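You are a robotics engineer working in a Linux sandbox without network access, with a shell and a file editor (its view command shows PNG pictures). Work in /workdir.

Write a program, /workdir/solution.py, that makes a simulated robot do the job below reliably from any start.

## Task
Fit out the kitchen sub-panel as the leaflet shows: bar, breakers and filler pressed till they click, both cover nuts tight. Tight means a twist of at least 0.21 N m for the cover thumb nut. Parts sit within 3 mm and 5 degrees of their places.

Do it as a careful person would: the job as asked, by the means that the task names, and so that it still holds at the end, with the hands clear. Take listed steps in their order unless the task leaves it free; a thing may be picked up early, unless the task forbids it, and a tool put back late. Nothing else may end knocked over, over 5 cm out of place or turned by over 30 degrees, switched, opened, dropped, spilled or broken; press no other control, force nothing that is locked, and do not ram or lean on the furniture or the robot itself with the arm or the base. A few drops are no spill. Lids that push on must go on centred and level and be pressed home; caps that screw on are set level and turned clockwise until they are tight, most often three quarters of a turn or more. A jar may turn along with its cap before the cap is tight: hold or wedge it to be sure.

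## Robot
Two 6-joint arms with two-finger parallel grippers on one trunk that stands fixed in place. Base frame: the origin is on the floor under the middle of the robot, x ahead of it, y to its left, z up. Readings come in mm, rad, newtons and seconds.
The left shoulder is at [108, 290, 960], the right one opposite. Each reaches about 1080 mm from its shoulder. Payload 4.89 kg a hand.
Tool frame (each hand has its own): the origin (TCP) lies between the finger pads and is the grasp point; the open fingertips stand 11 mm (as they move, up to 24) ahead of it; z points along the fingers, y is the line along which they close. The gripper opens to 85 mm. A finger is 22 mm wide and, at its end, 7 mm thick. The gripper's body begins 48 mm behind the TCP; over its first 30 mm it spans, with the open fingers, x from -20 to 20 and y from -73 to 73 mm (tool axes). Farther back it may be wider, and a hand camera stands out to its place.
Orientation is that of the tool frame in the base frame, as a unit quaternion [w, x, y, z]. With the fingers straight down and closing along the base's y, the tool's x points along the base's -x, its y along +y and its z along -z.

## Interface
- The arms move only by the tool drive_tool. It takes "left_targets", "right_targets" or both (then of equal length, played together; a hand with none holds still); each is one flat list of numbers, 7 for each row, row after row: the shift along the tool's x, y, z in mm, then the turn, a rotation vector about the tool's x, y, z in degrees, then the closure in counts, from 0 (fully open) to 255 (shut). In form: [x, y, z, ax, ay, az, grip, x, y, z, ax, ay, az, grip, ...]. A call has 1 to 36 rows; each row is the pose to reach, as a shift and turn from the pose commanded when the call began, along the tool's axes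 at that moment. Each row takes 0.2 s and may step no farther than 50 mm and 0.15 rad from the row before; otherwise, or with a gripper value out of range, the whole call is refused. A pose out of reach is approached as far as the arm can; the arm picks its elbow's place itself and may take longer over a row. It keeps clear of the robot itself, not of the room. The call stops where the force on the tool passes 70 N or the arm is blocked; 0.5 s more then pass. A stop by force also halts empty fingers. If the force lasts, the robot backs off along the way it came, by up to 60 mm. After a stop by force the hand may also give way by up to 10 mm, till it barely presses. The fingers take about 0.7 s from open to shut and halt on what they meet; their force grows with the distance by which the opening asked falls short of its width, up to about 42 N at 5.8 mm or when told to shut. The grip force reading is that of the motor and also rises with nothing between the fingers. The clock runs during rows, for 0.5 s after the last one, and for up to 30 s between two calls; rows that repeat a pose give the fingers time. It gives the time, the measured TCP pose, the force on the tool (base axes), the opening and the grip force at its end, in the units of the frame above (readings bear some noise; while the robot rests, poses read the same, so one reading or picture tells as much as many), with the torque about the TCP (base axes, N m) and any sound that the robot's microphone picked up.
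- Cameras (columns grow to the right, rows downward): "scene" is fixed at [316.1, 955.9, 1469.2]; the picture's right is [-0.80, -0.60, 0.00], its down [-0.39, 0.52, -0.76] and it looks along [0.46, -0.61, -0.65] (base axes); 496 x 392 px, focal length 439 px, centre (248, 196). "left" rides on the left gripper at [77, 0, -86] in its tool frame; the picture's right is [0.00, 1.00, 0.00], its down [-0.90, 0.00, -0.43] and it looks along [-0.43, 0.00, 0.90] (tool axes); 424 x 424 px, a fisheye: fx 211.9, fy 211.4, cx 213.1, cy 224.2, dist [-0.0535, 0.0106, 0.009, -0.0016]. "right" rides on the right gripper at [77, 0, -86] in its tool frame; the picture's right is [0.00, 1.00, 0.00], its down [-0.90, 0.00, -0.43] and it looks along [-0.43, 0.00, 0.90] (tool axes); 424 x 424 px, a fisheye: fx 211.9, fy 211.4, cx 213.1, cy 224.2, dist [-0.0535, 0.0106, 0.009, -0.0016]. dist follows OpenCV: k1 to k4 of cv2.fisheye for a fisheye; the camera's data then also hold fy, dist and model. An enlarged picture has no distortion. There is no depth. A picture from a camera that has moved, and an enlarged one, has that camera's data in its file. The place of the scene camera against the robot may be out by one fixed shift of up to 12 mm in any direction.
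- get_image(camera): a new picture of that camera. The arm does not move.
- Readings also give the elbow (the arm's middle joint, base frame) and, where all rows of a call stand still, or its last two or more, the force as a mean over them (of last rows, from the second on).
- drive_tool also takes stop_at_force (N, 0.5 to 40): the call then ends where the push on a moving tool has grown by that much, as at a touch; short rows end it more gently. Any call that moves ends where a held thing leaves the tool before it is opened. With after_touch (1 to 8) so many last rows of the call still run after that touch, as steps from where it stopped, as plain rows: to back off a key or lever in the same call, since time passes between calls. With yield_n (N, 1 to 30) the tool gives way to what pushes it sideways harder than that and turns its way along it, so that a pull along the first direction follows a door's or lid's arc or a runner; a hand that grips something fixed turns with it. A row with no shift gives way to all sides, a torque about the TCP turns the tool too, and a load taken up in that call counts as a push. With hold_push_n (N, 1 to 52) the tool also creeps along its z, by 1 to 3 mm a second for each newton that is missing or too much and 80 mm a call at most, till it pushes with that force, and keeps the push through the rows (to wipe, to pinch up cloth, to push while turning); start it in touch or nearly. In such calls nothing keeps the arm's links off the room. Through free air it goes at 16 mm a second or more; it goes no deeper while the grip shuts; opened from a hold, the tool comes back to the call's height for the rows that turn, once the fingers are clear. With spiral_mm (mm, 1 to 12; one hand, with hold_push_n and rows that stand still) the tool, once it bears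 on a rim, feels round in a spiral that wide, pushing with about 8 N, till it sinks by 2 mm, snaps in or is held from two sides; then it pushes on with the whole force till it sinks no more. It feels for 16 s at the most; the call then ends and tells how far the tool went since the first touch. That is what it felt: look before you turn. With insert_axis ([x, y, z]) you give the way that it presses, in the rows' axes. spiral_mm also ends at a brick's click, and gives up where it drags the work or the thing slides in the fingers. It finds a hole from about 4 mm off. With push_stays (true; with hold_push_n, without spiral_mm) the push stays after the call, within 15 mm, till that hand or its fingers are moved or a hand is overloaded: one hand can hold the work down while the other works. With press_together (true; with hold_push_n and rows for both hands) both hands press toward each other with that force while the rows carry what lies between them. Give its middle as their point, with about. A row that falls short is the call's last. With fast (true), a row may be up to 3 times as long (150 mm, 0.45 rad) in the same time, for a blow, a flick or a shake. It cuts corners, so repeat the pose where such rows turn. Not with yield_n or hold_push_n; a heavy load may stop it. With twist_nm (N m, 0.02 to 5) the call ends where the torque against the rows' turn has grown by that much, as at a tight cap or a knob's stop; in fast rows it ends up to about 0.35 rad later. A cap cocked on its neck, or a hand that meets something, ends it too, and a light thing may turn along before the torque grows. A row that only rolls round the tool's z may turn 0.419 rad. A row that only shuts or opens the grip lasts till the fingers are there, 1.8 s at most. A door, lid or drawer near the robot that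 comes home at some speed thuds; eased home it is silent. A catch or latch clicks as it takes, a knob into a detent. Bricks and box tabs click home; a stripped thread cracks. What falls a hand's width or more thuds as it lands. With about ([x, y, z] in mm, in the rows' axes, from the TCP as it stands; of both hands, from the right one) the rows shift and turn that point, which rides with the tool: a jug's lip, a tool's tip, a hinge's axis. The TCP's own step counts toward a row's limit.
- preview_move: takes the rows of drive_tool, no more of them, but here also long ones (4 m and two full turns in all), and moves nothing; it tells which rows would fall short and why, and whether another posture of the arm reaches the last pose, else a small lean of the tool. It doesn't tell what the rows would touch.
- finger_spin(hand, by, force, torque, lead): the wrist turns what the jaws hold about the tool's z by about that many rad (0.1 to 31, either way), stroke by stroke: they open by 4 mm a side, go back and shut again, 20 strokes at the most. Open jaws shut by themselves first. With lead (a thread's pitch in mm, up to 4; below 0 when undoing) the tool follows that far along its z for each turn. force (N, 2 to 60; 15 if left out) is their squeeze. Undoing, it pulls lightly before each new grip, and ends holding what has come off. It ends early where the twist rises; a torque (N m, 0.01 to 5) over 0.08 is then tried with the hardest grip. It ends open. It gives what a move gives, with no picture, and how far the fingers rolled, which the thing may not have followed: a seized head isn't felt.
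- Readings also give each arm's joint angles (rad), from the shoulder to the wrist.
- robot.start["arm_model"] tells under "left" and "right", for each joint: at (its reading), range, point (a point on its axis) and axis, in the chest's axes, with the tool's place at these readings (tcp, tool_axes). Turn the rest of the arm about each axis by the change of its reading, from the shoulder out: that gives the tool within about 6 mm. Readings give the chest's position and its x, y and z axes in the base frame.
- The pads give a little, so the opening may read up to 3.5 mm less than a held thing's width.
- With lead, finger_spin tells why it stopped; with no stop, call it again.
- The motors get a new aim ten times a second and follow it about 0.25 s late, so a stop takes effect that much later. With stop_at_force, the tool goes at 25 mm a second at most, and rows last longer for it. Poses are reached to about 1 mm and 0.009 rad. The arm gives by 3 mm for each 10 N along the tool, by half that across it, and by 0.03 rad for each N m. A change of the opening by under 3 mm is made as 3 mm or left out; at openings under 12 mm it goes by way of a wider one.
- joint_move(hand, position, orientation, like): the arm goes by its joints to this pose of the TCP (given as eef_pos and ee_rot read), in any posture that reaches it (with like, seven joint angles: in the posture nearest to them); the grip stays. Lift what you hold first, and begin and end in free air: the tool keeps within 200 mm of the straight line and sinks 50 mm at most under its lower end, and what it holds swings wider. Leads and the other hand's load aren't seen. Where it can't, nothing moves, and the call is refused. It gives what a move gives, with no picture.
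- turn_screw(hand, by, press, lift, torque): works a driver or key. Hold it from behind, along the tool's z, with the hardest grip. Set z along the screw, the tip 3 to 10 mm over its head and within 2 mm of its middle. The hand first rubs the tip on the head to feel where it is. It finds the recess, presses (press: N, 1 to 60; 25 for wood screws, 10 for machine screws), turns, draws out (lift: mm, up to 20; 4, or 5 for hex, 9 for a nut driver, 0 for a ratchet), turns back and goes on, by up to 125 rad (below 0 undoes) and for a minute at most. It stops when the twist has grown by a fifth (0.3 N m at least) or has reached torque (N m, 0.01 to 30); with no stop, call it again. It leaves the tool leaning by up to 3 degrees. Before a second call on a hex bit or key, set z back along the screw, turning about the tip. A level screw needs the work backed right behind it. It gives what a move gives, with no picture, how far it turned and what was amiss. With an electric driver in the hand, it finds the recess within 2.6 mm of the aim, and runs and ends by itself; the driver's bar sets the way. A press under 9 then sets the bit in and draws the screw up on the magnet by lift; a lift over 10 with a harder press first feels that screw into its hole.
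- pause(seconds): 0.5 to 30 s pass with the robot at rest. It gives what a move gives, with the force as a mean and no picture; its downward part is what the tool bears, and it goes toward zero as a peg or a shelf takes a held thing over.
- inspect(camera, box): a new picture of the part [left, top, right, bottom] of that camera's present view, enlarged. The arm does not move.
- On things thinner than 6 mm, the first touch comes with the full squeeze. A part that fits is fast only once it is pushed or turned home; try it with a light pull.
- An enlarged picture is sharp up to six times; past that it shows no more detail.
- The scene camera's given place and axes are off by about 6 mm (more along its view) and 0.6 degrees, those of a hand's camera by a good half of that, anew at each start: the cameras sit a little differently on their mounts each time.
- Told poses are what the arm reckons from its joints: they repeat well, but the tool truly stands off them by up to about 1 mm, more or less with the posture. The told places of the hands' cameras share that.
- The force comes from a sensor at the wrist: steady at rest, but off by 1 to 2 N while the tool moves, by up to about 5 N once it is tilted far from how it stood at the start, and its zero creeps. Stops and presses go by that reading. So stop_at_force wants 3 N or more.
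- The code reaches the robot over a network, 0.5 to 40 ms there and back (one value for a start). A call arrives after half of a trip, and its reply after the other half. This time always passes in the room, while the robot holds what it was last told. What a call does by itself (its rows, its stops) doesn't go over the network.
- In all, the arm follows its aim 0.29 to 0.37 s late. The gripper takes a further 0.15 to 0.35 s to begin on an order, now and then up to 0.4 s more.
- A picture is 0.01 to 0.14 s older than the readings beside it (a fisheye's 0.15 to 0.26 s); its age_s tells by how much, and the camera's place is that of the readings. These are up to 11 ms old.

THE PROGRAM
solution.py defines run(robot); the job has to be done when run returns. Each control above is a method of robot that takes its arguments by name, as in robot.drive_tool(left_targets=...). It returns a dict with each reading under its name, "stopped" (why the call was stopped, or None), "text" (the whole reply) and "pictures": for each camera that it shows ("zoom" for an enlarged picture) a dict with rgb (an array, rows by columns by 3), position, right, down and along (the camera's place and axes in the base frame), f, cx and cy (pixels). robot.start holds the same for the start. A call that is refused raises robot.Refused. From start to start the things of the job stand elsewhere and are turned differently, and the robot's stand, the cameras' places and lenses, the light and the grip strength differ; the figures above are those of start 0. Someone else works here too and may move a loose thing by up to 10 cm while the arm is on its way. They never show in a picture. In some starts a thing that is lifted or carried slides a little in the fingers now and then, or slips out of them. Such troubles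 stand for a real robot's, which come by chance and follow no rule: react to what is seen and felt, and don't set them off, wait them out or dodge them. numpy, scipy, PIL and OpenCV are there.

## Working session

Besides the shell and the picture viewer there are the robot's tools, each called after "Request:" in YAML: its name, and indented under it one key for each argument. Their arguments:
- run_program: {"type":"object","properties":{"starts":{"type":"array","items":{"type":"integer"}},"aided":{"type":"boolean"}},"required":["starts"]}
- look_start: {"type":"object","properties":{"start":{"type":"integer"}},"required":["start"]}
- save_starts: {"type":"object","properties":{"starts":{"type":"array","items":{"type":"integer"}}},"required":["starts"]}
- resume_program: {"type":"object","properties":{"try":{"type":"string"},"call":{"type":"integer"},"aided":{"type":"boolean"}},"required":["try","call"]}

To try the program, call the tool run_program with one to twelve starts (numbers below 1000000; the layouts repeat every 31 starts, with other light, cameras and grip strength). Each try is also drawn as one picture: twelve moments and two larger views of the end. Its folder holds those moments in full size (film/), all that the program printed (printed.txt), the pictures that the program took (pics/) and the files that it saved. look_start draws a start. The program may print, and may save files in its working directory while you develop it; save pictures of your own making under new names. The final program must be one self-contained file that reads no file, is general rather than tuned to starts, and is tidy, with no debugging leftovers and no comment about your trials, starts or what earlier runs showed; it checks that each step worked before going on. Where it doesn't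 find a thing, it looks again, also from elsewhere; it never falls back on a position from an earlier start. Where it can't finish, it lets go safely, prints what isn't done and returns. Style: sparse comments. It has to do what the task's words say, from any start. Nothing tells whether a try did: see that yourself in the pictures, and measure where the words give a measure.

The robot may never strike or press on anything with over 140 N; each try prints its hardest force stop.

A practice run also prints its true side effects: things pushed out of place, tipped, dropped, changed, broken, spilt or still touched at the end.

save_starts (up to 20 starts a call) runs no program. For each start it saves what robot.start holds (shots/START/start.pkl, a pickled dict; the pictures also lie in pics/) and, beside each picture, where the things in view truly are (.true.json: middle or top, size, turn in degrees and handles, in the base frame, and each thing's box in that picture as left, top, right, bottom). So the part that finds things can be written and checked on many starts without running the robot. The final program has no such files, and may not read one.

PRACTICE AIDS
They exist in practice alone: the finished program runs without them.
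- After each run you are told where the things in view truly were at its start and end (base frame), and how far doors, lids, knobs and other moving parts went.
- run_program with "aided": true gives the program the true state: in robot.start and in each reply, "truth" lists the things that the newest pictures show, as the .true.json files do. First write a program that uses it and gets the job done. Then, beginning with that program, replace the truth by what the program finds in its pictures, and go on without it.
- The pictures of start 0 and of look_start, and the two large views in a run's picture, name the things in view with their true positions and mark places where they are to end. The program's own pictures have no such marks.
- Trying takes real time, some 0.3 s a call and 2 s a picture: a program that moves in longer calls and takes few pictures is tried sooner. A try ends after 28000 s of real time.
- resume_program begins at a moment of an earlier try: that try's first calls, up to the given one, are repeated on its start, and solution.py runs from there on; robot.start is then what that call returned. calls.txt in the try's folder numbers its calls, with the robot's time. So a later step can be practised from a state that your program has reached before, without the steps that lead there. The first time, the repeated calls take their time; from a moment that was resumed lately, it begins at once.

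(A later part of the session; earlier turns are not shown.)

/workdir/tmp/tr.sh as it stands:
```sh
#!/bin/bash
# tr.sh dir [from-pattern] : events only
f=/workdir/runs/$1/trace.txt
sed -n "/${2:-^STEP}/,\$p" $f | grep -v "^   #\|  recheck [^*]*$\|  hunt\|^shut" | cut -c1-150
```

```bash
cd /workdir; cat src/j_bench.py; cat tmp/off.py
```

```text
from i_plan import *  #DEV
# ---------------------------------------------------------------- keeping track of the bench

PARTS = ["bar", *(name for name, _ in LEAFLET), "cover", "filler", "nut", "nut"]
PARK, ASIDE = shift(480, -480, 1100) @ DOWN, shift(570, 520, 1100) @ DOWN
FLAT = (20, 20, 0.01, 0.01, 0.01, 10)


class Bench:
    """Where things are, as the left hand's camera has seen them.

    lost things have yet to be looked for; phantoms were seen, but could never be gripped.
    """

    def __init__(self, robot):
        self.link = Link(robot)
        self.left, self.right = Hand(self.link, "left"), Hand(self.link, "right")
        self.board = self.box = self.held = self.seen = None
        self.loose, self.fitted, self.lost, self.phantoms = [], [], [], []

    @property
    def missing(self):
        there = [thing.kind.name for thing in [*self.loose, *self.fitted, self.held] if thing]
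        return list((collections.Counter(PARTS) - collections.Counter(there)).elements())

    def standing(self, *without):
        things = [thing for thing in [self.box, *self.loose, *self.fitted] if thing not in without]
        return FIXTURES[2:].at(self.board) + Boxes.join(thing.solid for thing in things)

    def known(self, *without):
        return FIXTURES[:2].at(self.board) + self.standing(*without)

    def around(self, hand):
        """What a hand has to keep clear of."""
        other = (self.right if hand is self.left else self.left).body() or Boxes()
        if self.box is None:
            return [Boxes.spans([(550, 1300, -900, 900, 0, 900)]), other]
        return [self.known(), CLUTTER.at(self.board), other]

    def go(self, hand, T):
        hand.travel(T, *self.around(hand))

    # -- looking

    def look(self, point, span, distance, count, without=()):
        """Pictures of a point from directions as far apart as can be, with as little as can be in the way."""
        hand, options = self.left, []
        obstacles, screen = Boxes.join(self.around(hand)), self.standing(*without)
        near = point + np.array([(0, 0, 12), (15, 0, 12), (-15, 0, 12), (0, 15, 12), (0, -15, 12)])
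        for tilt, azimuth in [(0, 0), *itertools.product((14, 26, 38, 50), range(0, 360, 30))]:
            back = direction(azimuth, tilt)
            T = hand.viewpoint(point, back, distance, obstacles, 0)
            if T is not None:
                options.append((back, T, 0.8 * max(0, tilt - 26) + 25 * screen.hide(point + back * distance, near).mean()))

        def worth(choice):
            apart = min((angle_between(a[0], b[0]) for a, b in itertools.combinations(choice, 2)), default=0)
            return min(apart, 55) - sum(option[2] for option in choice)

        views = []
        choice = max(itertools.combinations(options, min(count, len(options))), key=worth)
        for _, T, _ in sorted(choice, key=lambda option: gap(option[1], hand.T)[0]):
            self.go(hand, T)
            views.append(hand.snap(point, span))
        return views

    def find_box(self):
        """Finds the box, and corrects the camera's mount and colours on it."""
        hand, rough = self.left, None
        for x, y in itertools.product((740, 620), (330, 130, 530, -50)):
            self.go(hand, shift(x, y, 1100) @ turn(EY, -20) @ DOWN)
            wide = hand.snap(np.array([x + 110, y, 770.0]), 600)
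            rough = spot_box(wide)
            if rough is not None:
                break
        else:
            raise Trouble("the box was not found")
        self.board, self.box, apparent = rough, Thing(KINDS["box"], rough), {}
        for y, azimuth, tilt, distance, yaw in ((0, 180, 25, 400, 0), (70, 110, 30, 260, -80), (-70, 150, 25, 250, -90),
                                                (-70, -140, 30, 260, 70), (70, -120, 20, 240, 90), (0, 180, 10, 250, 0)):
            point = apply(rough, (30, y, 35))
            T = hand.viewpoint(point, direction(azimuth, tilt), distance, Boxes.join(self.around(hand)), yaw)
            if T is not None:
                self.go(hand, T)
                view = hand.snap(point, 380 if distance > 300 else 220)
                apparent[view] = spot_box(view, rough)
        views = [view for view, T in apparent.items() if T is not None]
        if len(views) < 4:
            raise Trouble("the box was not seen from enough sides")
        T, share = refine(self.box.kind, rough, views, reaches=(1.5, 2, 2, 1.5, 1, 1, 0.8), slack=LEVEL, apparent=apparent)
        note('box', T[:3, 3], heading(T), share, len(views))  #DEV
        if share < 0.5:
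            raise Trouble("the box does not look as it should")
        self.board = self.box.T = T
        hand.grey[:] = measure_grey(wide, T)

    def find_cover(self, last=None):
        places = [(-46, 293), (0, 140), (-20, 0), (-150, 150), (-46, -293)]
        if last:
            places.insert(0, apply(inv(self.board), last.middle)[:2])
        for x, y in places:
            views = self.look(apply(self.board, (x, y, 30)), 460, 420, 2 + bool(last))
            roughs = [spot_cover(view, self.board[2, 3] + height) for height in (15, 60) for view in views]
            if last:
                roughs += [self.box.T @ shift(z=58), shift(z=self.board[2, 3] + 55 - last.T[2, 3]) @ last.T]
            T, grade = hunt_cover(views, roughs, self.box.solid.grown(-1))
            note('cover', apply(inv(self.board), T[:3, 3]), heading(T), grade)  #DEV
            if grade > 0.58:
                return self.loose.append(Thing(KINDS["cover"], T))

    def survey(self, spots, area, heights, tumbled):
        """Looks at spots of the board, and adds the missing parts that lie in an area."""
        views = [view for x, y in spots for view in self.look(apply(self.board, (x, y, 20)), 270, 320, 3)]
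        points = np.array(list(itertools.product(np.arange(*area[:2], 6), np.arange(*area[2:], 6), heights)))
        points = apply(self.board, points)
        for phantom in self.phantoms:
            points = points[norm(points - phantom.middle, axis=1) > 35]
        snapshot(self, ('survey', len(views), area, heights, tumbled))  #DEV
        self.recheck(views, [])
        wanted = [name for name in self.missing if name != "cover"]
        for thing in recognise(wanted, views, points, self.known(), tumbled):
            self.loose.append(thing)
            self.tidy(thing, views)
            note('found', thing.kind.name, apply(inv(self.board), thing.middle), thing.tilt)  #DEV

    def search(self, name, last=None):
        """Looks for a missing part: round where it last was, where the parts are laid out, then all over the table."""
        if name == "cover":
            return self.find_cover(last)
        low, high = (4, 12, 20, 28, 52), (-3, 6, 15, 27, 39, 52, 66, 84)
        beside = [(-165, 110), (-165, -40), (-165, -190), (-165, -330), (-20, -290), (110, -290)]
        rounds = [(beside, (-270, 230, -430, 200), low, False),
                  ([(x, y) for x in (-190, -50, 90) for y in range(-400, 461, 170)], (-290, 260, -520, 460), high, True)]
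        if last:
            x, y, _ = apply(inv(self.board), last.middle)
            around = [(max(x + dx, -200), y + dy) for dx in (-70, 70) for dy in (-80, 80)]
            rounds[:0] = [(spots, (x - r, x + r, y - r, y + r), high, True) for spots, r in (([(x, y)], 110), (around, 190))]
        count = self.missing.count(name)
        for plan in rounds:
            self.survey(*plan)
            if self.missing.count(name) < count:
                return
        self.phantoms.clear()

    def find(self, name):
        """The loose things of a name, once all that went astray has been looked for."""
        for thing in [thing for thing in self.loose if thing.misses > 3]:
            self.loose.remove(thing)
            self.phantoms.append(thing)
        while self.lost:
            thing = self.lost.pop()
            if thing.kind.name in self.missing:
                self.search(thing.kind.name, thing)
        if all(thing.kind.name != name for thing in self.loose):
            self.search(name)
        return [thing for thing in self.loose if thing.kind.name == name]

    def tidy(self, thing, views):
        """Sets a thing that rests on the board exactly level, and a nut's x axis level in any case."""
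        kind = thing.kind
        if kind.name == "nut":
            thing.T = frame(thing.T[:3, 3], thing.T[:3, 2], cross(EZ + 0.01 * EX, thing.T[:3, 2]))
        level = levelled(kind, thing.T)
        above = kind.solid.at(level).corners()[:, 2].min() - self.board[2, 3]
        if gap(level, thing.T)[1] < (7 if kind.name == "nut" else 2.5) and -2 < above < (2 if thing.tilt < 7 else 1.2):
            thing.T = refine(kind, shift(z=-above) @ level, views, self.standing(thing).grown(-1), (1.4, 1, 1), FLAT)[0]

    def recheck(self, views, things):
        """Fits the things anew, and drops those, and any others in plain view, that are not where they were."""
        for thing in list(self.loose):
            kind, screen = thing.kind, self.known(thing).grown(-1)
            shown = [v for v in views if len(v.visible(kind.edges, kind.solid, thing.T, screen)) > 0.25 * len(kind.edges.p)]
            if thing not in things and len(shown) < 2:
                continue
            T, grade = rate(kind, thing.T, views, screen)
            if grade < 0.72 or gap(T, thing.T)[0] > 1.5 or thing in things:
                T, grade = best_twin(kind, T, views, screen)
            if grade < (SURE if thing in things else GOOD) and kind.name != "cover":
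                part = kind.marks[0][0]
                again = hunt(kind, part, apply(thing.T, part.c[0]), views, self.known(thing), thing in things)
                if again[1] > grade + 0.03 and plausible(Thing(kind, again[0]), self.known(thing)):
                    T, grade = again
            note('  recheck', kind.name, grade, *gap(T if T is not None else thing.T, thing.T), '*' * (thing in things))  #DEV
            if grade < (0.55 if thing in things or gap(T, thing.T)[0] > 3 else 0.4):
                self.loose.remove(thing)
                self.lost.append(thing)
            elif thing in things or gap(T, thing.T)[0] > 2:
                thing.T = T
                self.tidy(thing, views)

    def review(self, thing):
        """Takes a close look at a loose thing. False if it has gone."""
        span = max(150, 2.4 * thing.kind.radius)
        self.recheck(self.look(thing.middle, span, max(230, 0.8 * span), 2 + (span > 155), [thing]), [thing])
        return thing in self.loose


import sys,re,pickle,numpy as np,cv2
sys.path[:0]=['/workdir/src','/workdir/tmp']
import hooks; hooks.STATE['echo']=True
from l_job import *
from mont import mont
class Run:
    def __init__(s,name):
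        s.dir='/workdir/runs/'+name; s.raw={v['n']:v for v in hooks.load(s.dir+'/views.pkl')}
        s.lines=open(s.dir+'/trace.txt').read().split('\n')
        m=[l for l in s.lines if l.startswith('box [')][0]; f=[float(x) for x in re.findall(r'-?\d+\.?\d*',m)]
        s.box=pose(f[:3])@turn(EZ,f[3]); last=s.raw[max(s.raw)]; s.mount=last['mount']; s.grey=last.get('grey')
        if s.grey is None:
            s.grey=np.full(3,45.); s.grey=measure_grey(s.view(min(s.raw)),s.box)
        s.start=int(name.split('start')[1])
    def view(s,n):
        z=s.raw[n]; tool=camera_pose(z)@inv(z['camera'])
        return View(z,tool,s.mount,s.grey,jaws(round(min(z['w'],85))).at(tool).grown(1.5))
    def before(s,pattern,count=1,k=0):
        last=0; hits=[]
        for l in s.lines:
            m=re.match(r'   #(\d+)',l)
            if m: last=int(m[1])
            elif re.search(pattern,l): hits.append(last)
        ns=[n for n in sorted(s.raw) if n<=hits[k]+1]
        return ns[-count:]
    def hand(s,name='left'):
        class R: start=pickle.load(open(f'/workdir/shots/{s.start%31}/start.pkl','rb'))
        return Hand(Link(R),name)
def draw(view,things,screen=Boxes()):
    im=(255*(np.clip(view.image,0,255)/255.)**.75).astype(np.uint8)[:,:,::-1].copy()
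    for (kind,T),c in zip(things,[(0,255,0),(0,0,255),(255,255,0),(255,0,255)]*9):
        i=view.visible(kind.edges,kind.solid,T,screen); e=kind.edges
        for a,b in zip(view.project(apply(T,e.p[i]-e.t[i]*.6))[0],view.project(apply(T,e.p[i]+e.t[i]*.6))[0]):
            cv2.line(im,tuple((a*16).astype(int)),tuple((b*16).astype(int)),c,1,cv2.LINE_AA,4)
    return im
def plan(view,B,z,x0,x1,y0,y1,s=2):
    y,x=np.meshgrid(np.arange(y1,y0,-1/s),np.arange(x1,x0,-1/s))
    uv=view.project(apply(B,np.stack([x,y,0*x+z],-1).reshape(-1,3)))[0].reshape(x.shape+(2,)).astype(np.float32)
    im=(255*(cv2.remap(view.image,uv,None,cv2.INTER_LINEAR)/255)**.75).astype(np.uint8)[:,:,::-1].copy()
    for v in range(int(np.ceil(x0/50)*50),x1,50): cv2.line(im,(0,int((x1-v)*s)),(12,int((x1-v)*s)),(0,255,0)); cv2.putText(im,str(v),(14,int((x1-v)*s)+4),0,.4,(0,255,0))
    for v in range(int(np.ceil(y0/50)*50),y1,50): cv2.line(im,(int((y1-v)*s),0),(int((y1-v)*s),12),(0,255,0)); cv2.putText(im,str(v),(int((y1-v)*s)-12,24),0,.4,(0,255,0))
    return im
```

```bash
cd /workdir; cat src/k_handle.py
```

```text
from j_bench import *  #DEV
# ---------------------------------------------------------------- handling parts

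SLIDING, SWIVELLING = (6, 0.1, 6, 0.01, 0.01, 0.01), (6, 0.1, 6, 0.01, 8, 0.01)


class Handler(Bench):
    """Takes things up, turns them and sets them down.

    held is the thing that the carrier has, at in_hand in its tool frame; seen is where the left camera last saw it there.
    """

    def hold(self, hand, thing, T):
        """Notes that a hand carries a thing, which is at T."""
        self.held, self.carrier, self.in_hand = thing, hand, inv(hand.T) @ T
        for each in (self.left, self.right):
            each.load = thing.kind.solid.at(self.in_hand) if each is hand else Boxes()

    @property
    def carried(self):
        return self.carrier.T @ self.in_hand

    def check_hold(self):
        if self.carrier.width < 5:
            raise Trouble(f"the {self.held.kind.name} slipped out")

    def release(self, opening=None):
        """Notes that the held thing now stays where it is, and opens the fingers if an opening is given."""
        thing, hand = self.held, self.carrier
        thing.T = self.carried
        hand.load, self.held, self.seen = Boxes(), None, None
        if opening:
            hand.grip(opening)
        return thing

    def take(self, access):
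        hand, thing, grasp = self.left, access.thing, access.grasp
        hover = pose(access.away) @ access.T
        first = not hand.tries(access.T)
        hand.tried.append(access.T)
        thing.misses += 1
        self.go(hand, hover)
        view = hand.snap(thing.middle, np.clip(2.4 * thing.kind.radius, 120, 240))
        T, share = refine(thing.kind, thing.T, [view], self.known(thing).grown(-1), slack=(3, 3, 0.3, 0.3, 0.3, 3))
        note('  hover', share, *gap(T, thing.T))  #DEV
        if first and (share < 0.45 or norm(apply(T, thing.kind.middle) - thing.middle) > 2.5):
            raise Trouble(f"the {thing.kind.name} has moved")
        self.close_in(hand, hover, access.T, grasp, access.opening)
        hand.tried, thing.misses = [], 0
        self.loose.remove(thing)
        self.hold(hand, thing, self.centred(hand, thing.T, grasp))
        self.grasp, self.seen = grasp, None
        if not grasp.rough:
            self.memorise()
        hand.glide(hover, 12)

    def close_in(self, hand, hover, T, grasp, opening):
        """Goes from the hover to a pose and grips. Backs out if that fails."""
        hand.grip(opening)
        touched = hand.feel(T, 6)
        if not touched:
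            hand.grip(0)
        note('shut', hand.width, grasp.width)  #DEV
        if touched or not -4 - 9 * grasp.rough < hand.width - grasp.width < 2 + 4 * grasp.rough:
            hand.grip(opening)
            hand.glide(hover, 15)
            raise Trouble("the fingers met something on their way" if touched else "the fingers did not close on the part")

    @staticmethod
    def centred(hand, T, grasp):
        """Where a thing at T comes to be once the pads have closed on it."""
        off = inv(T @ grasp.G) @ hand.T
        return hand.T @ inv(grasp.G @ shift(off[0, 3], 0, off[2, 3]) @ pose(R=rotation(rotvec(off) * EY)))

    # -- watching what the left hand holds

    def glance(self):
        """Takes a picture of the held thing. Returns a function that fits its place in the hand to that."""
        kind = self.held.kind
        view = self.left.snap(apply(self.carried, kind.middle), np.clip(2.2 * kind.radius, 70, 170))

        def fit(start, slack, **options):
            T, share = refine(kind, view.tool @ start, [view], slack=slack, axes=view.tool[:3, :3], **options)
            return inv(view.tool) @ T, share

        return fit

    def memorise(self):
        seen, share = self.glance()(self.in_hand, SLIDING, reaches=(2, 1.4, 1, 1))
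        note('  sight', self.held.kind.name, share, (seen - self.in_hand)[:3, 3])  #DEV
        good = share > 0.5 and within(seen, self.in_hand, 3, 1)
        self.seen = seen if good else self.in_hand
        self.in_hand = shift(x=0.6 * (self.seen - self.in_hand)[0, 3]) @ self.in_hand

    def watch(self):
        """Makes sure of the load, and allows for a slide between the pads where the picture clearly shows one."""
        self.check_hold()
        if self.seen is None:
            return
        fit = self.glance()
        now, share = fit(self.seen, SLIDING, reaches=())
        note('  watch', share)  #DEV
        for slack, angles in ((SLIDING, (0,)), (SWIVELLING, (0, -8, 8, -16, 16, -26, 26))):
            if share < 0.8:
                fits = [fit(shift(x, 0, z) @ turn(EY, angle) @ self.seen, slack)
                        for x, z, angle in itertools.product((0, -4, 4), (0, 4, 8, -4), angles)]
                other, merit = max(((T, s - 0.004 * sum(gap(T, self.seen))) for T, s in fits), key=grade_of)
                if merit > max(share + 0.12, 0.5):
                    now, share = other, merit
        if not within(now, self.seen, 0.5, 0.5):  #DEV
            note('SLIDE', self.held.kind.name, share, (now - self.seen)[:3, 3], gap(now, self.seen)[1], 'down', -self.left.T[2, :3])  #DEV
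        self.hold(self.left, self.held, self.left.T @ now @ inv(self.seen) @ self.in_hand)
        self.seen = now

    # -- setting down

    def leave(self, access):
        hand, T = self.carrier, access.T
        self.go(hand, pose(access.away) @ T)
        self.watch()
        corrected = access.thing.T @ inv(self.in_hand)
        if hand.room(corrected, self.known(), jaws(int(hand.width)) + hand.palm, 0) > 0:
            T = corrected
        hover = pose(access.away) @ T
        if not within(hover, hand.aimed, 2, 2):
            hand.glide(hover)
        if not hand.feel(shift(z=1) @ T, 4):
            hand.feel(shift(z=-4) @ T, 3)
        self.check_hold()
        thing = self.release(access.opening)
        thing.T = access.thing.T
        self.loose.append(thing)
        hand.glide(hover, 12)

    def put_down(self):
        """Sets the held thing on the board, upright if that can be."""
        hand, kind = self.carrier, self.held.kind
        grasp, opening = Grasp(inv(self.in_hand), hand.width), int(min(hand.width + 14, 85))
        planner, outfit = Planner(hand, kind, self.board, self.standing(), 1), jaws(opening) + hand.palm
        for rest in kind.rests + LEANS:
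            for _, place in planner.places(rest):
                access = Access(place, grasp, opening, 90 * EZ)
                if all(hand.room(shift(z=z) @ access.T, planner.obstacles, outfit) > 0.5 for z in (0, 30, 60, 90)):
                    return self.leave(access)
        raise Trouble(f"there is no place for the {kind.name}")

    # -- getting hold of a part

    def planner(self, thing, margin, *more):
        return Planner(self.left, thing.kind, self.board, Boxes.join([self.standing(thing), *more]), margin)

    def plan(self, things, name):
        """The next move with one of the things: where to take it, and where to leave it, unless it is fitted as name."""
        snapshot(self, ('plan', name, [self.loose.index(t) for t in things]))  #DEV
        planners = functools.lru_cache(maxsize=None)(self.planner)
        levels = [*itertools.product(range(3), (3, 0.5)), *itertools.product(range(3), (-0.5,))]
        for (depth, margin), thing in itertools.product(levels, things):
            planner = planners(thing, margin)
            move = planner.transfer(thing, depth) if depth else (thing.kind.name == name and planner.direct(thing), None)
            if move and move[0]:
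                return move
        for margin, thing in itertools.product((0.5, -0.5), things):
            move = planners(thing, margin).transfer(thing, 0, LEANS + thing.kind.rests)
            if move:
                return move
        return next(filter(None, map(self.clearing, things)), None)

    def clearing(self, thing):
        """A move that takes a neighbour out of a thing's way."""
        if not Planner(self.left, thing.kind, self.board, self.standing(*self.loose), 0.5).manages(thing):
            return None
        others = [(other.solid.clearance(thing.solid, 60), n) for n, other in enumerate(self.loose)
                  if other is not thing and other.kind.name != "cover"]
        for other in (self.loose[n] for distance, n in sorted(others) if distance < 60):
            planner = self.planner(other, 0.5)
            planner.spots = self.planner(other, 0.5, Boxes.spans([(-90, 90, -90, 90, -30, 0)]).at(pose(thing.middle))).spots
            move = planner.transfer(other, 0)
            if move:
                return move
        return None

    def drag(self, thing):
        """Draws a thing that cannot be gripped into more room, with the shut fingertips on its top."""
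        hand, planner = self.left, self.planner(thing, 0.5)
        touch, move = planner.dragging(thing)
        note('DRAG', thing.kind.name, move[:3, 3], slope(touch))  #DEV
        hand.grip(0)
        self.go(hand, hand.raised(touch, touch[2, 3] + 90))
        hand.glide(shift(z=15) @ touch, 15)
        if hand.feel(shift(z=-8) @ touch, 7, 20):
            shares = np.r_[np.zeros(5), np.linspace(0, 1, 20), 1, 1]
            hand.play([blend(hand.aimed, move @ hand.aimed, share) for share in shares], hold_push_n=8)
            thing.T = move @ thing.T
        hand.glide(shift(z=20) @ hand.aimed, 15)
        self.rise(hand)

    def rise(self, hand):
        height = (self.board[2, 3] if self.box else 800) + 170
        if hand.T[2, 3] < height:
            hand.glide(hand.raised(hand.aimed, height), 15)

    def threaded(self, thing, studs=STUDS):
        """Whether a thing is a nut on one of the studs."""
        *place, height = (inv(self.box.T) @ thing.T)[:3, 3]
        return thing.kind.name == "nut" and thing.tilt < 10 and 55 < height < 71 and \
            any(norm(np.subtract(place, stud)) < 3 for stud in studs)

    def in_the_way(self, thing):
        """Whether a thing has fallen into the box or onto it."""
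        return np.all(np.abs(apply(inv(self.box.T), thing.middle)[:2]) < (100, 160)) and not self.threaded(thing)

    def fetch(self, name):
        """Gets a part into the left hand, held as it is to be fitted. What lies in the box is taken out first."""
        for _ in range(10):
            if self.left.width < 80:
                self.left.grip(85)
            things = [thing for thing in self.find(name) if not self.threaded(thing)]
            if not things:
                raise Trouble(f"the {name} was not found", 4)
            things = list(filter(self.in_the_way, self.loose)) or things
            move = self.plan(things, name)
            thing = move[0].thing if move else things[0]
            if not self.review(thing) or self.lost:
                continue
            things = [thing] if thing in things else [other for other in things if other in self.loose]
            move = self.plan(things, name)
            if not move:
                self.drag(things[0])
                continue
            take, leave = move
            note('MOVE', take.thing.kind.name, apply(inv(self.board), take.thing.middle), 'tilt', take.thing.tilt, 'w', take.grasp.width, take.opening, 'slope', slope(take.T), 'rough' * take.grasp.rough, *([] if leave is None else [apply(inv(self.board), leave.thing.middle), leave.thing.tilt]))  #DEV
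            self.take(take)
            if leave:
                self.leave(leave)
                continue
            if take.grasp not in thing.kind.holds:
                self.hand_over()
                self.take_back()
            return
        raise Trouble(f"the {name} could not be set upright")

    # -- turning the bar over between the hands

    def meeting(self, taker, roll, grasps):
        """A pose of the bar between the hands, rolled from screws up, and the grasp for the hand that takes it there."""
        giver, obstacles = self.carrier, self.known() + CLUTTER.at(self.board)
        for height, pitch, (x, y), swing, end, grasp in itertools.product(
                (140, 180, 240), (30, 15, 45), ((-120, -220), (-130, -130)), (0, -20, 20), (0, 180), grasps):
            point = apply(self.board, (x, y, height))
            back = self.right.arm.base - point
            T = (pose(point) @ turn(EZ, np.degrees(np.arctan2(-back[0], back[1])) + swing) @ turn(EX, pitch)
                 @ turn(EZ, end) @ turn(EY, -roll) @ shift(z=-10))
            pairs = ((giver.body(T @ inv(self.in_hand) @ shift(z=-a), giver.palm + jaws(36), 20),
                      taker.body(T @ grasp.G @ shift(z=-b), taker.palm + jaws(32), 20)) for a, b in ((0, 0), (0, 60), (60, 0)))
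            if all(a and b and a.clearance(b) > 5 and (a + b + self.held.kind.solid.at(T)).clearance(obstacles) > 12
                   for a, b in pairs):
                return T, grasp
        raise Trouble("the hands cannot meet")

    def find_roll(self):
        """Corrects how a roughly gripped bar lies in the left hand."""
        fit = self.glance()
        T, share = max((fit(self.in_hand @ shift(z=10) @ turn(EY, roll) @ shift(z=-10), (4, 2, 3, 10, 8, 0.5))
                        for roll in range(-45, 61, 15)), key=grade_of)
        note('  roll', share, (inv(self.in_hand) @ T)[:3, 3], np.degrees(rotvec(inv(self.in_hand) @ T)))  #DEV
        if share > 0.5:
            self.hold(self.left, self.held, self.left.T @ T)

    def hand_over(self):
        """Passes the bar to the right hand, which takes it by one end."""
        if self.grasp.rough:
            self.find_roll()
        grasps = [Grasp(shift(z=10) @ turn(EZ, end) @ frame((0, 43 + fingertip(12), 0), -EY, EZ) @ turn(EZ, flip), 12)
                  for end, flip in itertools.product((0, 180), repeat=2)]
        T, grasp = self.meeting(self.right, np.degrees(np.arctan2(-self.in_hand[2, 0], -self.in_hand[2, 2])), grasps)
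        self.go(self.left, T @ inv(self.in_hand))
        self.watch()
        if self.grasp.rough:
            self.find_roll()
        self.pass_to(self.right, grasp, 34)
        self.left.grip(85)

    def take_back(self):
        """Has the right hand turn the bar screws up, and takes it over with the left."""
        right, thing = self.right, self.held
        for _ in range(3):
            S, grasp = self.meeting(self.left, 0, thing.kind.holds[:2])
            self.go(right, S @ inv(self.in_hand))
            views = self.look(apply(self.carried, thing.kind.middle), 170, 200, 3)
            self.check_hold()
            screen, grade = right.body(outfit=right.palm + jaws(12)), 0
            for spread in (1, 4):
                if grade < SURE:
                    T, _ = hunt_near(thing.kind, self.carried, views, screen, 3 * spread, 0.06 * spread)
                    T, grade = best_twin(thing.kind, T, views, screen, 15)
            note('  in right', grade, (inv(self.carried) @ T)[:3, 3], np.degrees(rotvec(inv(self.carried) @ T)))  #DEV
            if grade > 0.7 and abs(apply(inv(T), right.T[:3, 3])[1]) > 50:
                self.hold(right, thing, T)
                if within(T, S, 15, 12):
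                    self.pass_to(self.left, grasp, 28)
                    self.grasp = grasp
                    self.memorise()
                    return self.go(right, PARK)
        raise Trouble("the bar was not seen in the right hand")

    def pass_to(self, hand, grasp, opening):
        T, giver = self.carried, self.carrier
        hover = T @ grasp.G @ shift(z=-60)
        self.go(hand, hover)
        self.check_hold()
        self.close_in(hand, hover, T @ grasp.G, grasp, opening)
        self.hold(hand, self.release(36), self.centred(hand, T, grasp))
        giver.glide(giver.aimed @ shift(z=-60), 15)
```

```bash
cd /workdir; cat src/l_job.py
```

```text
from k_handle import *  #DEV
# ---------------------------------------------------------------- the job

TIGHT = 0.26


class Step:
    """A part and its seat in the box's frame.

    From clear above the seat it comes down by feel; a touch higher than sunk above it is one on a rim.
    It may sit at any of the yaws.
    """

    def __init__(self, title, name, seat, clear, sunk, yaws=(0,)):
        self.title, self.name, self.seat, self.clear, self.sunk, self.yaws = title, name, seat, clear, sunk, yaws
        self.clicks = name not in ("cover", "nut")


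STEPS = [Step("neutral bar", "bar", shift(58, 0, 23), 11, 2.9, (0, 180)),
         *(Step(f"{name} breaker in slot {int(slot) + 1}", name, shift(-32.7, slot_y(slot), 12.5), 66, 4) for name, slot in LEAFLET),
         Step("cover", "cover", shift(z=58), 28, 2.5),
         Step("filler plate", "filler", shift(-32.7, slot_y(FILLER_SLOT), 52), 33, 4, (0, 180)),
         *(Step(f"{side} thumb nut", "nut", shift(x, y, 61.5), 19, 10, range(0, 360, 30))
           for side, (x, y) in zip(("left", "right"), STUDS))]


def likeliest(kind, misses):
    """Where a seat most likely is after the misses. Each is x, y, z and a turn, as its arc at the part's end."""
    across = np.arange(-4.5, 4.6, 0.3)
    offsets = np.array(list(itertools.product(across, across, [0], np.arange(-0.9, 1, 0.3))))
    odds = -0.5 * ((offsets / (0.7, 0.7, 1, kind.radius * np.radians(0.2))) ** 2).sum(1)
    for miss in misses:
        odds += np.log(1 - 0.85 * np.exp(-2 * (((offsets - miss) * (1, 1, 0, 1)) ** 2).sum(1)))
    if kind.name == "nut" and misses:
        # A nut stops the higher on its stud's chamfer, the farther off it is.
        errors = np.array([z - 9.2 - np.minimum(norm(offsets[:, :2] - (x, y), axis=1), 3.4) for x, y, z, _ in misses[-5:]])
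        odds = 0.4 * odds - 12 * ((errors ** 2).sum(0) - errors.sum(0) ** 2 / (len(errors) + 0.1))
    return offsets[odds.argmax()]


class Fitter(Handler):
    def begin(self):
        self.go(self.right, PARK)
        self.find_box()
        self.find_cover()
        self.search("bar")

    def locate_box(self, views):
        """Corrects the place of the box, if enough of it shows in the views."""
        screen = Boxes.join(thing.solid for thing in self.fitted) + self.left.load.at(self.left.T)
        T, share = refine(self.box.kind, self.box.T, views, screen.grown(1), slack=(2, 2, 0.01, 0.01, 0.01, 0.3))
        note('  box', (T - self.box.T)[:3, 3], heading(T) - heading(self.box.T), share)  #DEV
        if share > 0.55:
            self.move_box(T @ inv(self.box.T))

    def move_box(self, move):
        for thing in [self.box, *self.fitted]:
            thing.T = move @ thing.T

    def follow_nut(self, step, nut):
        """Corrects the place of the box by that of a nut on its stud."""
        self.move_box(shift(*(nut.T - self.box.T @ step.seat)[:2, 3]))

    def target(self, step):
        """The held part's pose in its seat; it leans a little where that lies at the end of the arm's reach."""
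        hand, seat = self.left, self.box.T @ step.seat
        if step.name == "filler":
            cover = next(thing for thing in self.fitted if thing.kind.name == "cover")
            seat = seat @ shift(x=(inv(seat) @ cover.T @ step.seat)[0, 3])
        for lean in np.radians(np.arange(0, 4.1, 0.5)):
            leaning = nudge(seat, np.r_[0, 0, 0, cross(EZ, hand.inward(seat)) * lean], seat[:3, 3])
            options = [(abs(q[5]), yaw) for yaw in step.yaws
                       for q in [hand.arm.solve(shift(z=step.clear) @ leaning @ turn(EZ, yaw) @ inv(self.in_hand))]
                       if q is not None]
            if options:
                return leaning @ turn(EZ, min(options)[1])
        raise Trouble("the seat is out of reach")

    def bring(self, step):
        """Carries the part over its seat and takes a look at both."""
        hand = self.left
        goal = self.target(step) @ inv(self.in_hand)
        STATE['bringing'] = self.box.T  #DEV
        self.go(hand, hand.raised(goal, goal[2, 3] + 100 - step.seat[2, 3]))
        STATE['bringing'] = None  #DEV
        self.watch()
        if step.name not in ("cover", "filler", "nut"):
            self.locate_box([hand.snap(apply(self.box.T, (30, step.seat[1, 3], 25)), 220)])
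        if step.name == 'nut' and STATE.get('offset'): self.move_box(shift(*STATE['offset'].pop(0)))  #DEV

    def landings(self, step):
        """Lets the part down, each time where its seat most likely is. Yields whenever it has gone in or caught."""
        hand, kind = self.left, self.held.kind
        misses = []
        while len(misses) < 16:
            seat, (x, y, _, swing) = self.target(step), likeliest(kind, misses)
            goal = seat @ shift(x, y) @ turn(EZ, np.degrees(swing / kind.radius)) @ inv(self.in_hand)
            outfit = jaws(int(hand.width)) + hand.palm
            if slope(goal) > 15 or hand.room(goal, self.known(), outfit, 0) < -0.5:
                raise Trouble(f"the {kind.name} is askew in the hand")
            above = shift(z=step.clear) @ goal
            if misses:
                hand.follow([pose(2 * (hand.inward(above) + cross(EZ, hand.inward(above)))) @ above @ turn(EZ, 1.5)])
            hand.glide(above, 15)
            hand.feel(shift(z=-3) @ goal, 5, step.clear + 3, 1 + (step.clear > 40))
            self.check_hold()
            landed = inv(seat) @ self.carried
            note('landed', landed[:3, 3], np.degrees(rotvec(landed)), 'for', np.array([x, y, swing]))  #DEV
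            if landed[2, 3] < step.sunk or (kind.name == "nut" and hand.feel(shift(z=8) @ hand.aimed, 10)):
                yield
            misses.append((*landed[:3, 3], np.radians(heading(landed)) * kind.radius))
            hand.glide(above, 8)
            self.watch()
        raise Trouble(f"the {kind.name} did not go into its seat", 2)

    def press(self, clicks):
        """Pushes the held part down, harder and harder, till a click has been heard."""
        hand = self.left
        for force in (25, 40):
            if self.link.clicks == clicks:
                hand.feel(shift(z=-30) @ hand.aimed, force, 30)
        if self.link.clicks == clicks:
            hand.play([hand.aimed] * 15, hold_push_n=52)
        return self.link.clicks > clicks

    def insert(self, step):
        """Fetches a part and puts it in its place. Returns it, with the fingers still on it, and whether it clicked."""
        if step.name == "cover":
            self.locate_box([view for stud in STUDS for view in self.look(apply(self.box.T, (*stud, 50)), 170, 210, 2)])
        self.fetch(step.name)
        self.bring(step)
        clicks = self.link.clicks
        for _ in self.landings(step):
            if not step.clicks or self.press(clicks):
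                break
        self.loose.append(self.release())
        return self.loose[-1], self.link.clicks > clicks

    def tighten(self, step, nut):
        """Runs the nut between the fingers down its stud. True once it holds against the whole twist."""
        hand = self.left
        self.follow_nut(step, nut)
        for lead in (2.5, 0.5, 0, 0, 0, 0):
            text = hand.spin(by=25, force=25, torque=TIGHT + 0.04, lead=1.0)
            self.in_hand = inv(self.grasp.G)
            hand.glide(shift(z=lead) @ self.target(step) @ self.grasp.G)
            if "rose to the torque" in text and self.holds_twist():
                return True
        return False

    def holds_twist(self):
        """Turns the nut on in small steps. True once the wrist has felt the whole twist over three of them."""
        hand, twists = self.left, [0, 0]
        zero = np.array(hand.reading("ft_torque"))
        hand.grip(0)
        while np.mean(twists[-3:]) < TIGHT and len(twists) < 20 and hand.width > 20:
            hand.play([hand.aimed @ turn(EZ, 2.5)] * 4)
            twists.append((zero - hand.reading("ft_torque")) @ hand.T[:3, 2])
        note('twist', ' '.join('%.2f' % t for t in twists[2:]), hand.width)  #DEV
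        hand.grip(42)
        return np.mean(twists[-3:]) >= TIGHT

    def entered(self, step, thing):
        """Whether a loose thing is already in the mouth of its seat."""
        if step.name == "nut":
            return self.threaded(thing, [step.seat[:2, 3]])
        seats = (self.box.T @ step.seat @ shift(z=1.5) @ turn(EZ, yaw) for yaw in step.yaws)
        return not thing.misses and any(within(thing.T, seat, 3.5, 3.5) for seat in seats)

    def resume(self, step, thing):
        """Puts the fingers round a part that has entered its seat, and presses it if it is one to click. True if it did."""
        hand, self.grasp = self.left, thing.kind.holds[0]
        self.in_hand = inv(self.grasp.G)
        if step.name == "nut":
            self.follow_nut(step, thing)
        goal = shift(z=max((thing.T - self.box.T @ step.seat)[2, 3], 0)) @ self.target(step) @ self.grasp.G
        thing.misses += step.clicks or step.name == "cover"
        hand.grip(self.grasp.width + 15)
        self.go(hand, hand.raised(goal, goal[2, 3] + 60))
        hand.glide(shift(z=20) @ goal, 15)
        if hand.feel(goal, 6) or not step.clicks:
            return False
        hand.grip(0)
        return self.press(self.link.clicks)

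    def settled(self, step, thing, clicked):
        """Looks whether a part that was let go is in its seat. After a click, only a clear picture tells otherwise."""
        seat = self.box.T @ step.seat
        span = np.clip(2.4 * thing.kind.radius, 110, 440)
        views = self.look(thing.middle, span, max(200, 0.8 * span), 2 + (span > 200), [thing])
        home = seat @ turn(EZ, heading(inv(seat) @ thing.T))
        T, grade = max((rate(thing.kind, start, views, self.known(thing).grown(-1)) for start in (thing.T, home)),
                       key=grade_of)
        note('seated', thing.kind.name, grade, (inv(seat) @ T)[:3, 3], np.degrees(rotvec(inv(seat) @ T)))  #DEV
        thing.T = home if clicked and 0.2 < grade < 0.65 else T
        if grade < (0.2 if clicked else 0.35):
            self.loose.remove(thing)
            self.lost.append(thing)
        return thing in self.loose and norm((thing.T - seat)[:3, 3]) < 2.8 and thing.tilt < 4

    def install(self, step):
        hand = self.left
        thing = next((thing for thing in self.find(step.name) if self.entered(step, thing)), None)
        thing, clicked = (thing, self.resume(step, thing)) if thing else self.insert(step)
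        firm = step.name != "nut" or self.tighten(step, thing)
        hand.grip(self.grasp.width + 12)
        hand.glide(shift(z=14) @ hand.aimed, 8)
        self.rise(hand)
        hand.grip(85)
        if not (self.settled(step, thing, clicked) and firm):
            raise Trouble(f"the {step.title} is not home")
        self.loose.remove(thing)
        self.fitted.append(thing)

    def recover(self):
        """Empties the hands and brings them into free air."""
        STATE['bringing'] = None  #DEV
        if self.held:
            self.carrier.play([self.carrier.aimed] * 5)
            if self.carrier.width < 5:
                self.lost.append(self.release(30))
        for hand in (self.left, self.right):
            self.rise(hand)
        if self.held and self.carrier is self.right:
            with contextlib.suppress(Trouble):
                self.take_back()
        if self.held and self.carrier is self.right:
            self.go(self.left, ASIDE)
        if self.held:
            self.put_down()
        if not within(self.right.T, PARK, 20, 10):
            self.go(self.right, PARK)

    def stand_clear(self):
        """Ends with empty hands, away from the work."""
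        with contextlib.suppress(Trouble):
            self.recover()
        with contextlib.suppress(Trouble):
            if self.held:
                self.carrier.feel(shift(z=-250) @ self.carrier.aimed, 4)
                self.release(85)
                self.rise(self.carrier)

    def insist(self, action, *arguments):
        spent = 0
        while spent < 10:
            try:
                if spent:
                    self.recover()
                return action(*arguments)
            except (Trouble, ValueError, IndexError) as trouble:
                import traceback; isinstance(trouble, Trouble) or note('BUG', traceback.format_exc())  #DEV
                note('TROUBLE', str(trouble))  #DEV
                print(f"{self.link.reply['time']:.0f} s: {trouble}")
                spent += getattr(trouble, "cost", 1)
        raise Trouble("giving up")


def run(robot):
    fitter, steps = Fitter(robot), list(STEPS)
    steps = [s for s in steps if any(k in s.title for k in STATE.get('only', ['']))]  #DEV
    try:
        fitter.insist(fitter.begin)
        while steps:
            note('STEP', steps[0].title); STATE['step'] = steps[0].title  #DEV
            fitter.insist(fitter.install, steps[0])
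            steps.pop(0)
    except Trouble:
        print("Not done:", ", ".join(step.title for step in steps))
    fitter.stand_clear()
```

```bash
cd /workdir; tmp/tr.sh 027_start77 | head -150
```

```text
STEP neutral bar
  recheck bar 0.94 0.15 0.60 *
MOVE bar [-156.5    64.76    6.  ] tilt 90.00 w 20.00 28 slope 0.00 
  hover 0.97 0.26 0.05
  sight bar 0.96 [-0.6  -0.02  0.36]
  watch 0.96
  in right 0.91 [ 0.01 -0.35 -0.81] [ 0.16  0.39 -0.02]
  sight bar 0.97 [-0.63 -0.    0.76]
  watch 0.97
  box [-0.13 -0.14 -0.  ] 0.04 0.89
landed [0.28 0.14 0.55] [-0.01  0.16  0.08] for [-0. -0. -0.]
seated bar 0.91 [ 0.16  0.29 -0.69] [ 0.04  0.13 -0.05]
STEP 40 breaker in slot 1
  recheck 40 0.91 0.69 0.11 *
MOVE 40 [ -49.79 -355.02   34.5 ] tilt 0.00 w 44 58 slope 0.00 
  hover 0.94 0.35 0.18
  sight 40 0.94 [-0.26 -0.   -0.15]
DROP 40 breaker in slot 1 7 16 {}
TROUBLE a part slipped out of the left hand
found 40 [ -2.81 -66.63  57.86] 1.46
  recheck 40 0.89 0.18 0.13 *
MOVE 40 [ -2.71 -66.71  57.97] tilt 1.53 w 44 58 slope 1.53 
  hover 0.94 0.14 0.12
  sight 40 0.95 [-0.37 -0.02  0.88]
  watch 0.93
  box [-0.09 -0.03  0.  ] 0.02 0.91
landed [ 0.03 -0.21  1.75] [-0.27  0.16  0.06] for [-0. -0. -0.]
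seated 40 0.86 [0.05 0.26 0.2 ] [ 0.09  0.05 -0.11]
STEP GF breaker in slot 3
  recheck GF 0.80 0.52 0.32 *
MOVE GF [ -49.59 -200.07   34.5 ] tilt 0.00 w 44 58 slope 0.00 
  hover 0.93 0.29 0.36
  sight GF 0.88 [-0.37 -0.01  0.22]
  watch 0.90
  box [ 0.2  -0.07 -0.  ] -0.02 0.97
DROP GF breaker in slot 3 7 36 {'stop_at_force': 5}
TROUBLE a part slipped out of the left hand
found GF [-32.78  63.55  48.79] 0.68
seated GF 0.80 [1.43 0.21 1.22] [ 0.13 -1.73  0.07]
STEP 20 breaker in slot 4
  recheck 20 0.86 0.60 0.66 *
found GF [-152.43 -174.01   12.2 ] 90.00
  recheck 20 0.86 1.15 0.85 *
found GF [-152.43 -173.96   12.2 ] 90.00
  recheck 20 0.85 1.11 0.86 *
found GF [-152.38 -174.02   12.2 ] 90.00
  recheck 20 0.85 0.19 0.91 *
found GF [-152.44 -173.94   12.2 ] 90.00
  recheck 20 0.85 1.30 0.95 *
found GF [-152.41 -173.96   12.2 ] 90.00
  recheck 20 0.85 0.92 0.57 *
found GF [-152.6  -173.97   12.2 ] 90.00
  recheck 20 0.84 1.32 0.65 *
found GF [-152.55 -174.01   12.2 ] 90.00
  recheck 20 0.82 0.79 0.55 *
found GF [-152.36 -173.94   12.2 ] 90.00
  recheck 20 0.85 1.40 0.81 *
found GF [-152.4 -174.1   12.2] 90.00
  recheck 20 0.84 0.85 0.65 *
TROUBLE the 20 could not be set upright
found GF [-152.55 -173.96   12.2 ] 90.00
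  recheck 20 0.84 1.16 0.74 *
found GF [-152.43 -173.92   12.2 ] 90.00
  recheck 20 0.84 0.56 0.41 *
found GF [-152.47 -174.1    12.2 ] 90.00
  recheck 20 0.86 0.88 0.80 *
found GF [-152.59 -174.04   12.2 ] 90.00
  recheck 20 0.83 1.05 0.77 *
found GF [-152.46 -173.95   12.2 ] 90.00
  recheck 20 0.83 0.78 0.58 *
found GF [-152.41 -174.     12.2 ] 90.00
  recheck 20 0.83 0.64 0.53 *
found GF [-152.35 -173.92   12.2 ] 90.00
  recheck 20 0.85 0.73 0.71 *
found GF [-152.47 -174.1    12.2 ] 90.00
  recheck 20 0.85 1.28 0.75 *
found GF [-152.33 -174.11   12.2 ] 90.00
  recheck 20 0.86 0.78 0.76 *
found GF [-152.37 -174.15   12.2 ] 90.00
  recheck 20 0.84 1.19 1.09 *
TROUBLE the 20 could not be set upright
found GF [-152.45 -174.16   12.2 ] 90.00
  recheck 20 0.83 0.95 0.76 *
found GF [-152.56 -173.95   12.2 ] 90.00
  recheck 20 0.83 0.91 0.59 *
found GF [-152.44 -174.03   12.2 ] 90.00
  recheck 20 0.84 1.22 0.75 *
found GF [-152.34 -173.91   12.2 ] 90.00
  recheck 20 0.83 0.82 0.89 *
found GF [-152.29 -174.02   12.2 ] 90.00
  recheck 20 0.87 0.83 0.72 *
found GF [-152.58 -173.97   12.2 ] 90.00
  recheck 20 0.83 0.78 0.57 *
found GF [-152.48 -174.     12.2 ] 90.00
  recheck 20 0.85 0.71 0.69 *
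found GF [-152.32 -174.16   12.2 ] 90.00
  recheck 20 0.84 1.05 0.52 *
found GF [-152.49 -174.05   12.2 ] 90.00
  recheck 20 0.84 1.07 0.82 *
found GF [-152.46 -173.94   12.2 ] 90.00
  recheck 20 0.83 1.01 0.75 *
TROUBLE the 20 could not be set upright
found GF [-152.45 -174.04   12.2 ] 90.00
  recheck 20 0.84 1.04 0.65 *
found GF [-152.38 -174.02   12.2 ] 90.00
  recheck 20 0.85 0.79 0.75 *
found GF [-152.57 -174.22   12.2 ] 90.00
  recheck 20 0.86 1.21 0.97 *
found GF [-152.37 -173.97   12.2 ] 90.00
  recheck 20 0.83 1.15 0.72 *
found GF [-152.46 -173.97   12.2 ] 90.00
  recheck 20 0.85 0.86 0.55 *
found GF [-152.54 -174.14   12.2 ] 90.00
  recheck 20 0.85 0.57 0.84 *
found GF [-152.38 -173.96   12.2 ] 90.00
  recheck 20 0.85 0.90 0.75 *
found GF [-152.45 -174.01   12.2 ] 90.00
  recheck 20 0.86 1.34 1.12 *
found GF [-152.51 -173.96   12.2 ] 90.00
  recheck 20 0.85 1.01 0.91 *
found GF [-152.37 -173.92   12.2 ] 90.00
  recheck 20 0.85 1.05 0.80 *
TROUBLE the 20 could not be set upright
found GF [-152.44 -173.94   12.2 ] 90.00
  recheck 20 0.85 0.66 0.72 *
found GF [-152.53 -173.86   12.2 ] 90.00
  recheck 20 0.83 1.28 0.93 *
found GF [-152.49 -173.92   12.2 ] 90.00
  recheck 20 0.83 1.15 0.63 *
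found GF [-152.49 -174.09   12.2 ] 90.00
  recheck 20 0.83 0.90 0.81 *
found GF [-152.34 -174.08   12.2 ] 90.00
  recheck 20 0.86 0.87 0.90 *
found GF [-152.42 -174.05   12.2 ] 90.00
  recheck 20 0.82 0.93 0.68 *
found GF [-152.41 -174.01   12.2 ] 90.00
  recheck 20 0.82 0.58 0.49 *
found GF [-152.48 -174.1    12.2 ] 90.00
  recheck 20 0.85 1.12 0.96 *
found GF [-152.55 -174.1    12.2 ] 90.00
  recheck 20 0.85 1.01 0.86 *
found GF [-152.5  -173.91   12.2 ] 90.00
  recheck 20 0.84 0.94 0.62 *
TROUBLE the 20 could not be set upright
found GF [-152.48 -174.06   12.2 ] 90.00
  recheck 20 0.82 0.82 0.47 *
found GF [-152.56 -173.94   12.2 ] 90.00
  recheck 20 0.84 0.75 0.82 *
found GF [-152.6 -174.    12.2] 90.00
  recheck 20 0.85 1.03 0.82 *
```

```bash
cd /workdir; sed -n '/STEP 20 breaker in slot 4/,$p' runs/027_start77/trace.txt | head -70 | cut -c1-170
```

```text
STEP 20 breaker in slot 4
   #197 drive l12 t499  [773.2, 155.0, 893.6] F [-0.7, 0.6, -0.3] w 85.00 0.20  
   #199 drive l15 t502  [687.2, 101.8, 932.8] F [0.4, -0.2, 0.4] w 85.00 0.00  
  recheck 20 0.93 0.12 0.35 
  recheck 20 0.86 0.60 0.66 *
  recheck GF 0.00 0.26 0.47 
   #201 drive l7 t505  [705.1, 100.9, 984.9] F [-0.5, 0.5, 0.9] w 85.00 0.00  
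   #203 drive l10 t508  [704.9, 279.7, 985.8] F [0.4, -1.3, -0.4] w 85.00 0.00  
   #205 drive l17 t512  [792.3, 250.5, 973.3] F [-0.1, 0.3, -0.1] w 85.00 0.10  
  recheck 20 0.85 0.49 0.76 
  recheck 15 0.86 0.60 0.57 
  hunt [675. 173. 775.] GF 0.88 -0.42
found GF [-152.43 -174.01   12.2 ] 90.00
   #207 drive l7 t516  [773.6, 154.9, 894.2] F [-0.4, 0.0, 0.2] w 85.00 0.00  
   #209 drive l15 t520  [686.9, 101.4, 933.2] F [0.5, -0.4, 0.2] w 85.00 0.20  
  recheck 20 0.91 0.30 0.47 
  recheck 20 0.86 1.15 0.85 *
  recheck GF 0.00 0.57 0.49 
   #211 drive l7 t523  [705.2, 100.1, 985.1] F [-0.4, 0.3, 0.7] w 85.00 0.00  
   #213 drive l10 t526  [705.2, 279.5, 985.3] F [0.3, -1.2, -0.5] w 85.00 0.10  
   #215 drive l17 t530  [791.0, 250.7, 972.7] F [-0.2, 0.2, -0.4] w 85.00 0.10  
  recheck 20 0.90 0.73 0.42 
  recheck 15 0.86 0.61 0.38 
  hunt [675. 173. 775.] GF 0.92 -0.03
found GF [-152.43 -173.96   12.2 ] 90.00
   #217 drive l7 t534  [773.1, 155.0, 894.1] F [-0.3, -0.1, 0.4] w 85.00 0.10  
   #219 drive l15 t538  [687.2, 101.7, 932.9] F [0.6, -0.4, 0.7] w 85.00 0.10  
  recheck 20 0.91 0.28 0.44 
  recheck 20 0.85 1.11 0.86 *
  recheck GF 0.00 0.49 0.36 
   #221 drive l7 t541  [704.9, 101.0, 984.9] F [-0.3, 0.0, 0.4] w 85.00 0.20  
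   #223 drive l10 t544  [705.4, 279.2, 985.8] F [0.3, -1.3, 0.1] w 85.00 0.00  
   #225 drive l17 t548  [791.8, 250.5, 972.9] F [-0.3, 0.1, -0.3] w 85.00 0.10  
  recheck 20 0.90 0.39 0.58 
  recheck 15 0.88 0.36 0.36 
  hunt [675. 173. 775.] GF 0.91 -0.33
found GF [-152.38 -174.02   12.2 ] 90.00
   #227 drive l7 t552  [773.4, 154.5, 894.4] F [-0.7, 0.3, -0.3] w 85.00 0.00  
   #229 drive l15 t556  [686.6, 101.2, 933.5] F [0.7, -0.9, 0.6] w 85.00 0.10  
  recheck 20 0.88 0.95 1.31 
  recheck 20 0.85 0.19 0.91 *
  recheck GF 0.00 0.52 0.39 
   #231 drive l7 t559  [705.2, 101.1, 985.3] F [-0.7, -0.1, 0.8] w 85.00 0.10  
   #233 drive l10 t562  [705.0, 279.7, 985.4] F [0.8, -1.0, -0.1] w 85.00 0.20  
   #235 drive l17 t566  [791.5, 250.6, 972.9] F [-0.2, 0.1, -0.4] w 85.00 0.10  
  recheck 20 0.87 0.68 0.50 
  recheck 15 0.85 0.48 0.53 
  hunt [675. 173. 775.] GF 0.89 -0.38
found GF [-152.44 -173.94   12.2 ] 90.00
   #237 drive l7 t570  [773.8, 155.1, 893.9] F [-0.5, -0.2, 0.4] w 85.00 0.10  
   #239 drive l15 t574  [687.3, 101.2, 933.4] F [0.8, -1.0, 0.7] w 85.00 0.10  
  recheck 20 0.89 0.29 0.45 
  recheck 20 0.85 1.30 0.95 *
  recheck GF 0.00 0.86 0.56 
   #241 drive l7 t577  [704.8, 100.5, 985.6] F [0.0, 0.4, 1.0] w 85.00 0.20  
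   #243 drive l10 t580  [704.6, 279.3, 986.0] F [0.7, -1.5, 0.1] w 85.00 0.10  
   #245 drive l17 t584  [791.9, 250.5, 973.2] F [-0.5, 0.3, -0.4] w 85.00 0.10  
  recheck 20 0.92 0.69 0.47 
  recheck 15 0.89 0.46 0.46 
  hunt [675. 173. 775.] GF 0.92 -0.12
found GF [-152.41 -173.96   12.2 ] 90.00
   #247 drive l7 t589  [773.7, 154.3, 893.8] F [-0.2, 0.1, -0.1] w 85.00 0.10  
   #249 drive l15 t592  [687.1, 101.6, 933.3] F [0.5, -1.0, 0.5] w 85.00 0.00  
  recheck 20 0.93 0.32 0.24 
  recheck 20 0.85 0.92 0.57 *
  recheck GF 0.00 0.64 0.41 
   #251 drive l7 t595  [705.2, 100.7, 985.1] F [-0.7, 0.1, 1.1] w 85.00 0.00  
   #253 drive l10 t598  [705.5, 279.4, 986.1] F [0.6, -1.3, -0.4] w 85.00 0.10  
   #255 drive l17 t602  [791.9, 250.6, 972.6] F [0.0, -0.4, -0.1] w 85.00 0.00  
  recheck 20 0.89 0.91 0.79 
```

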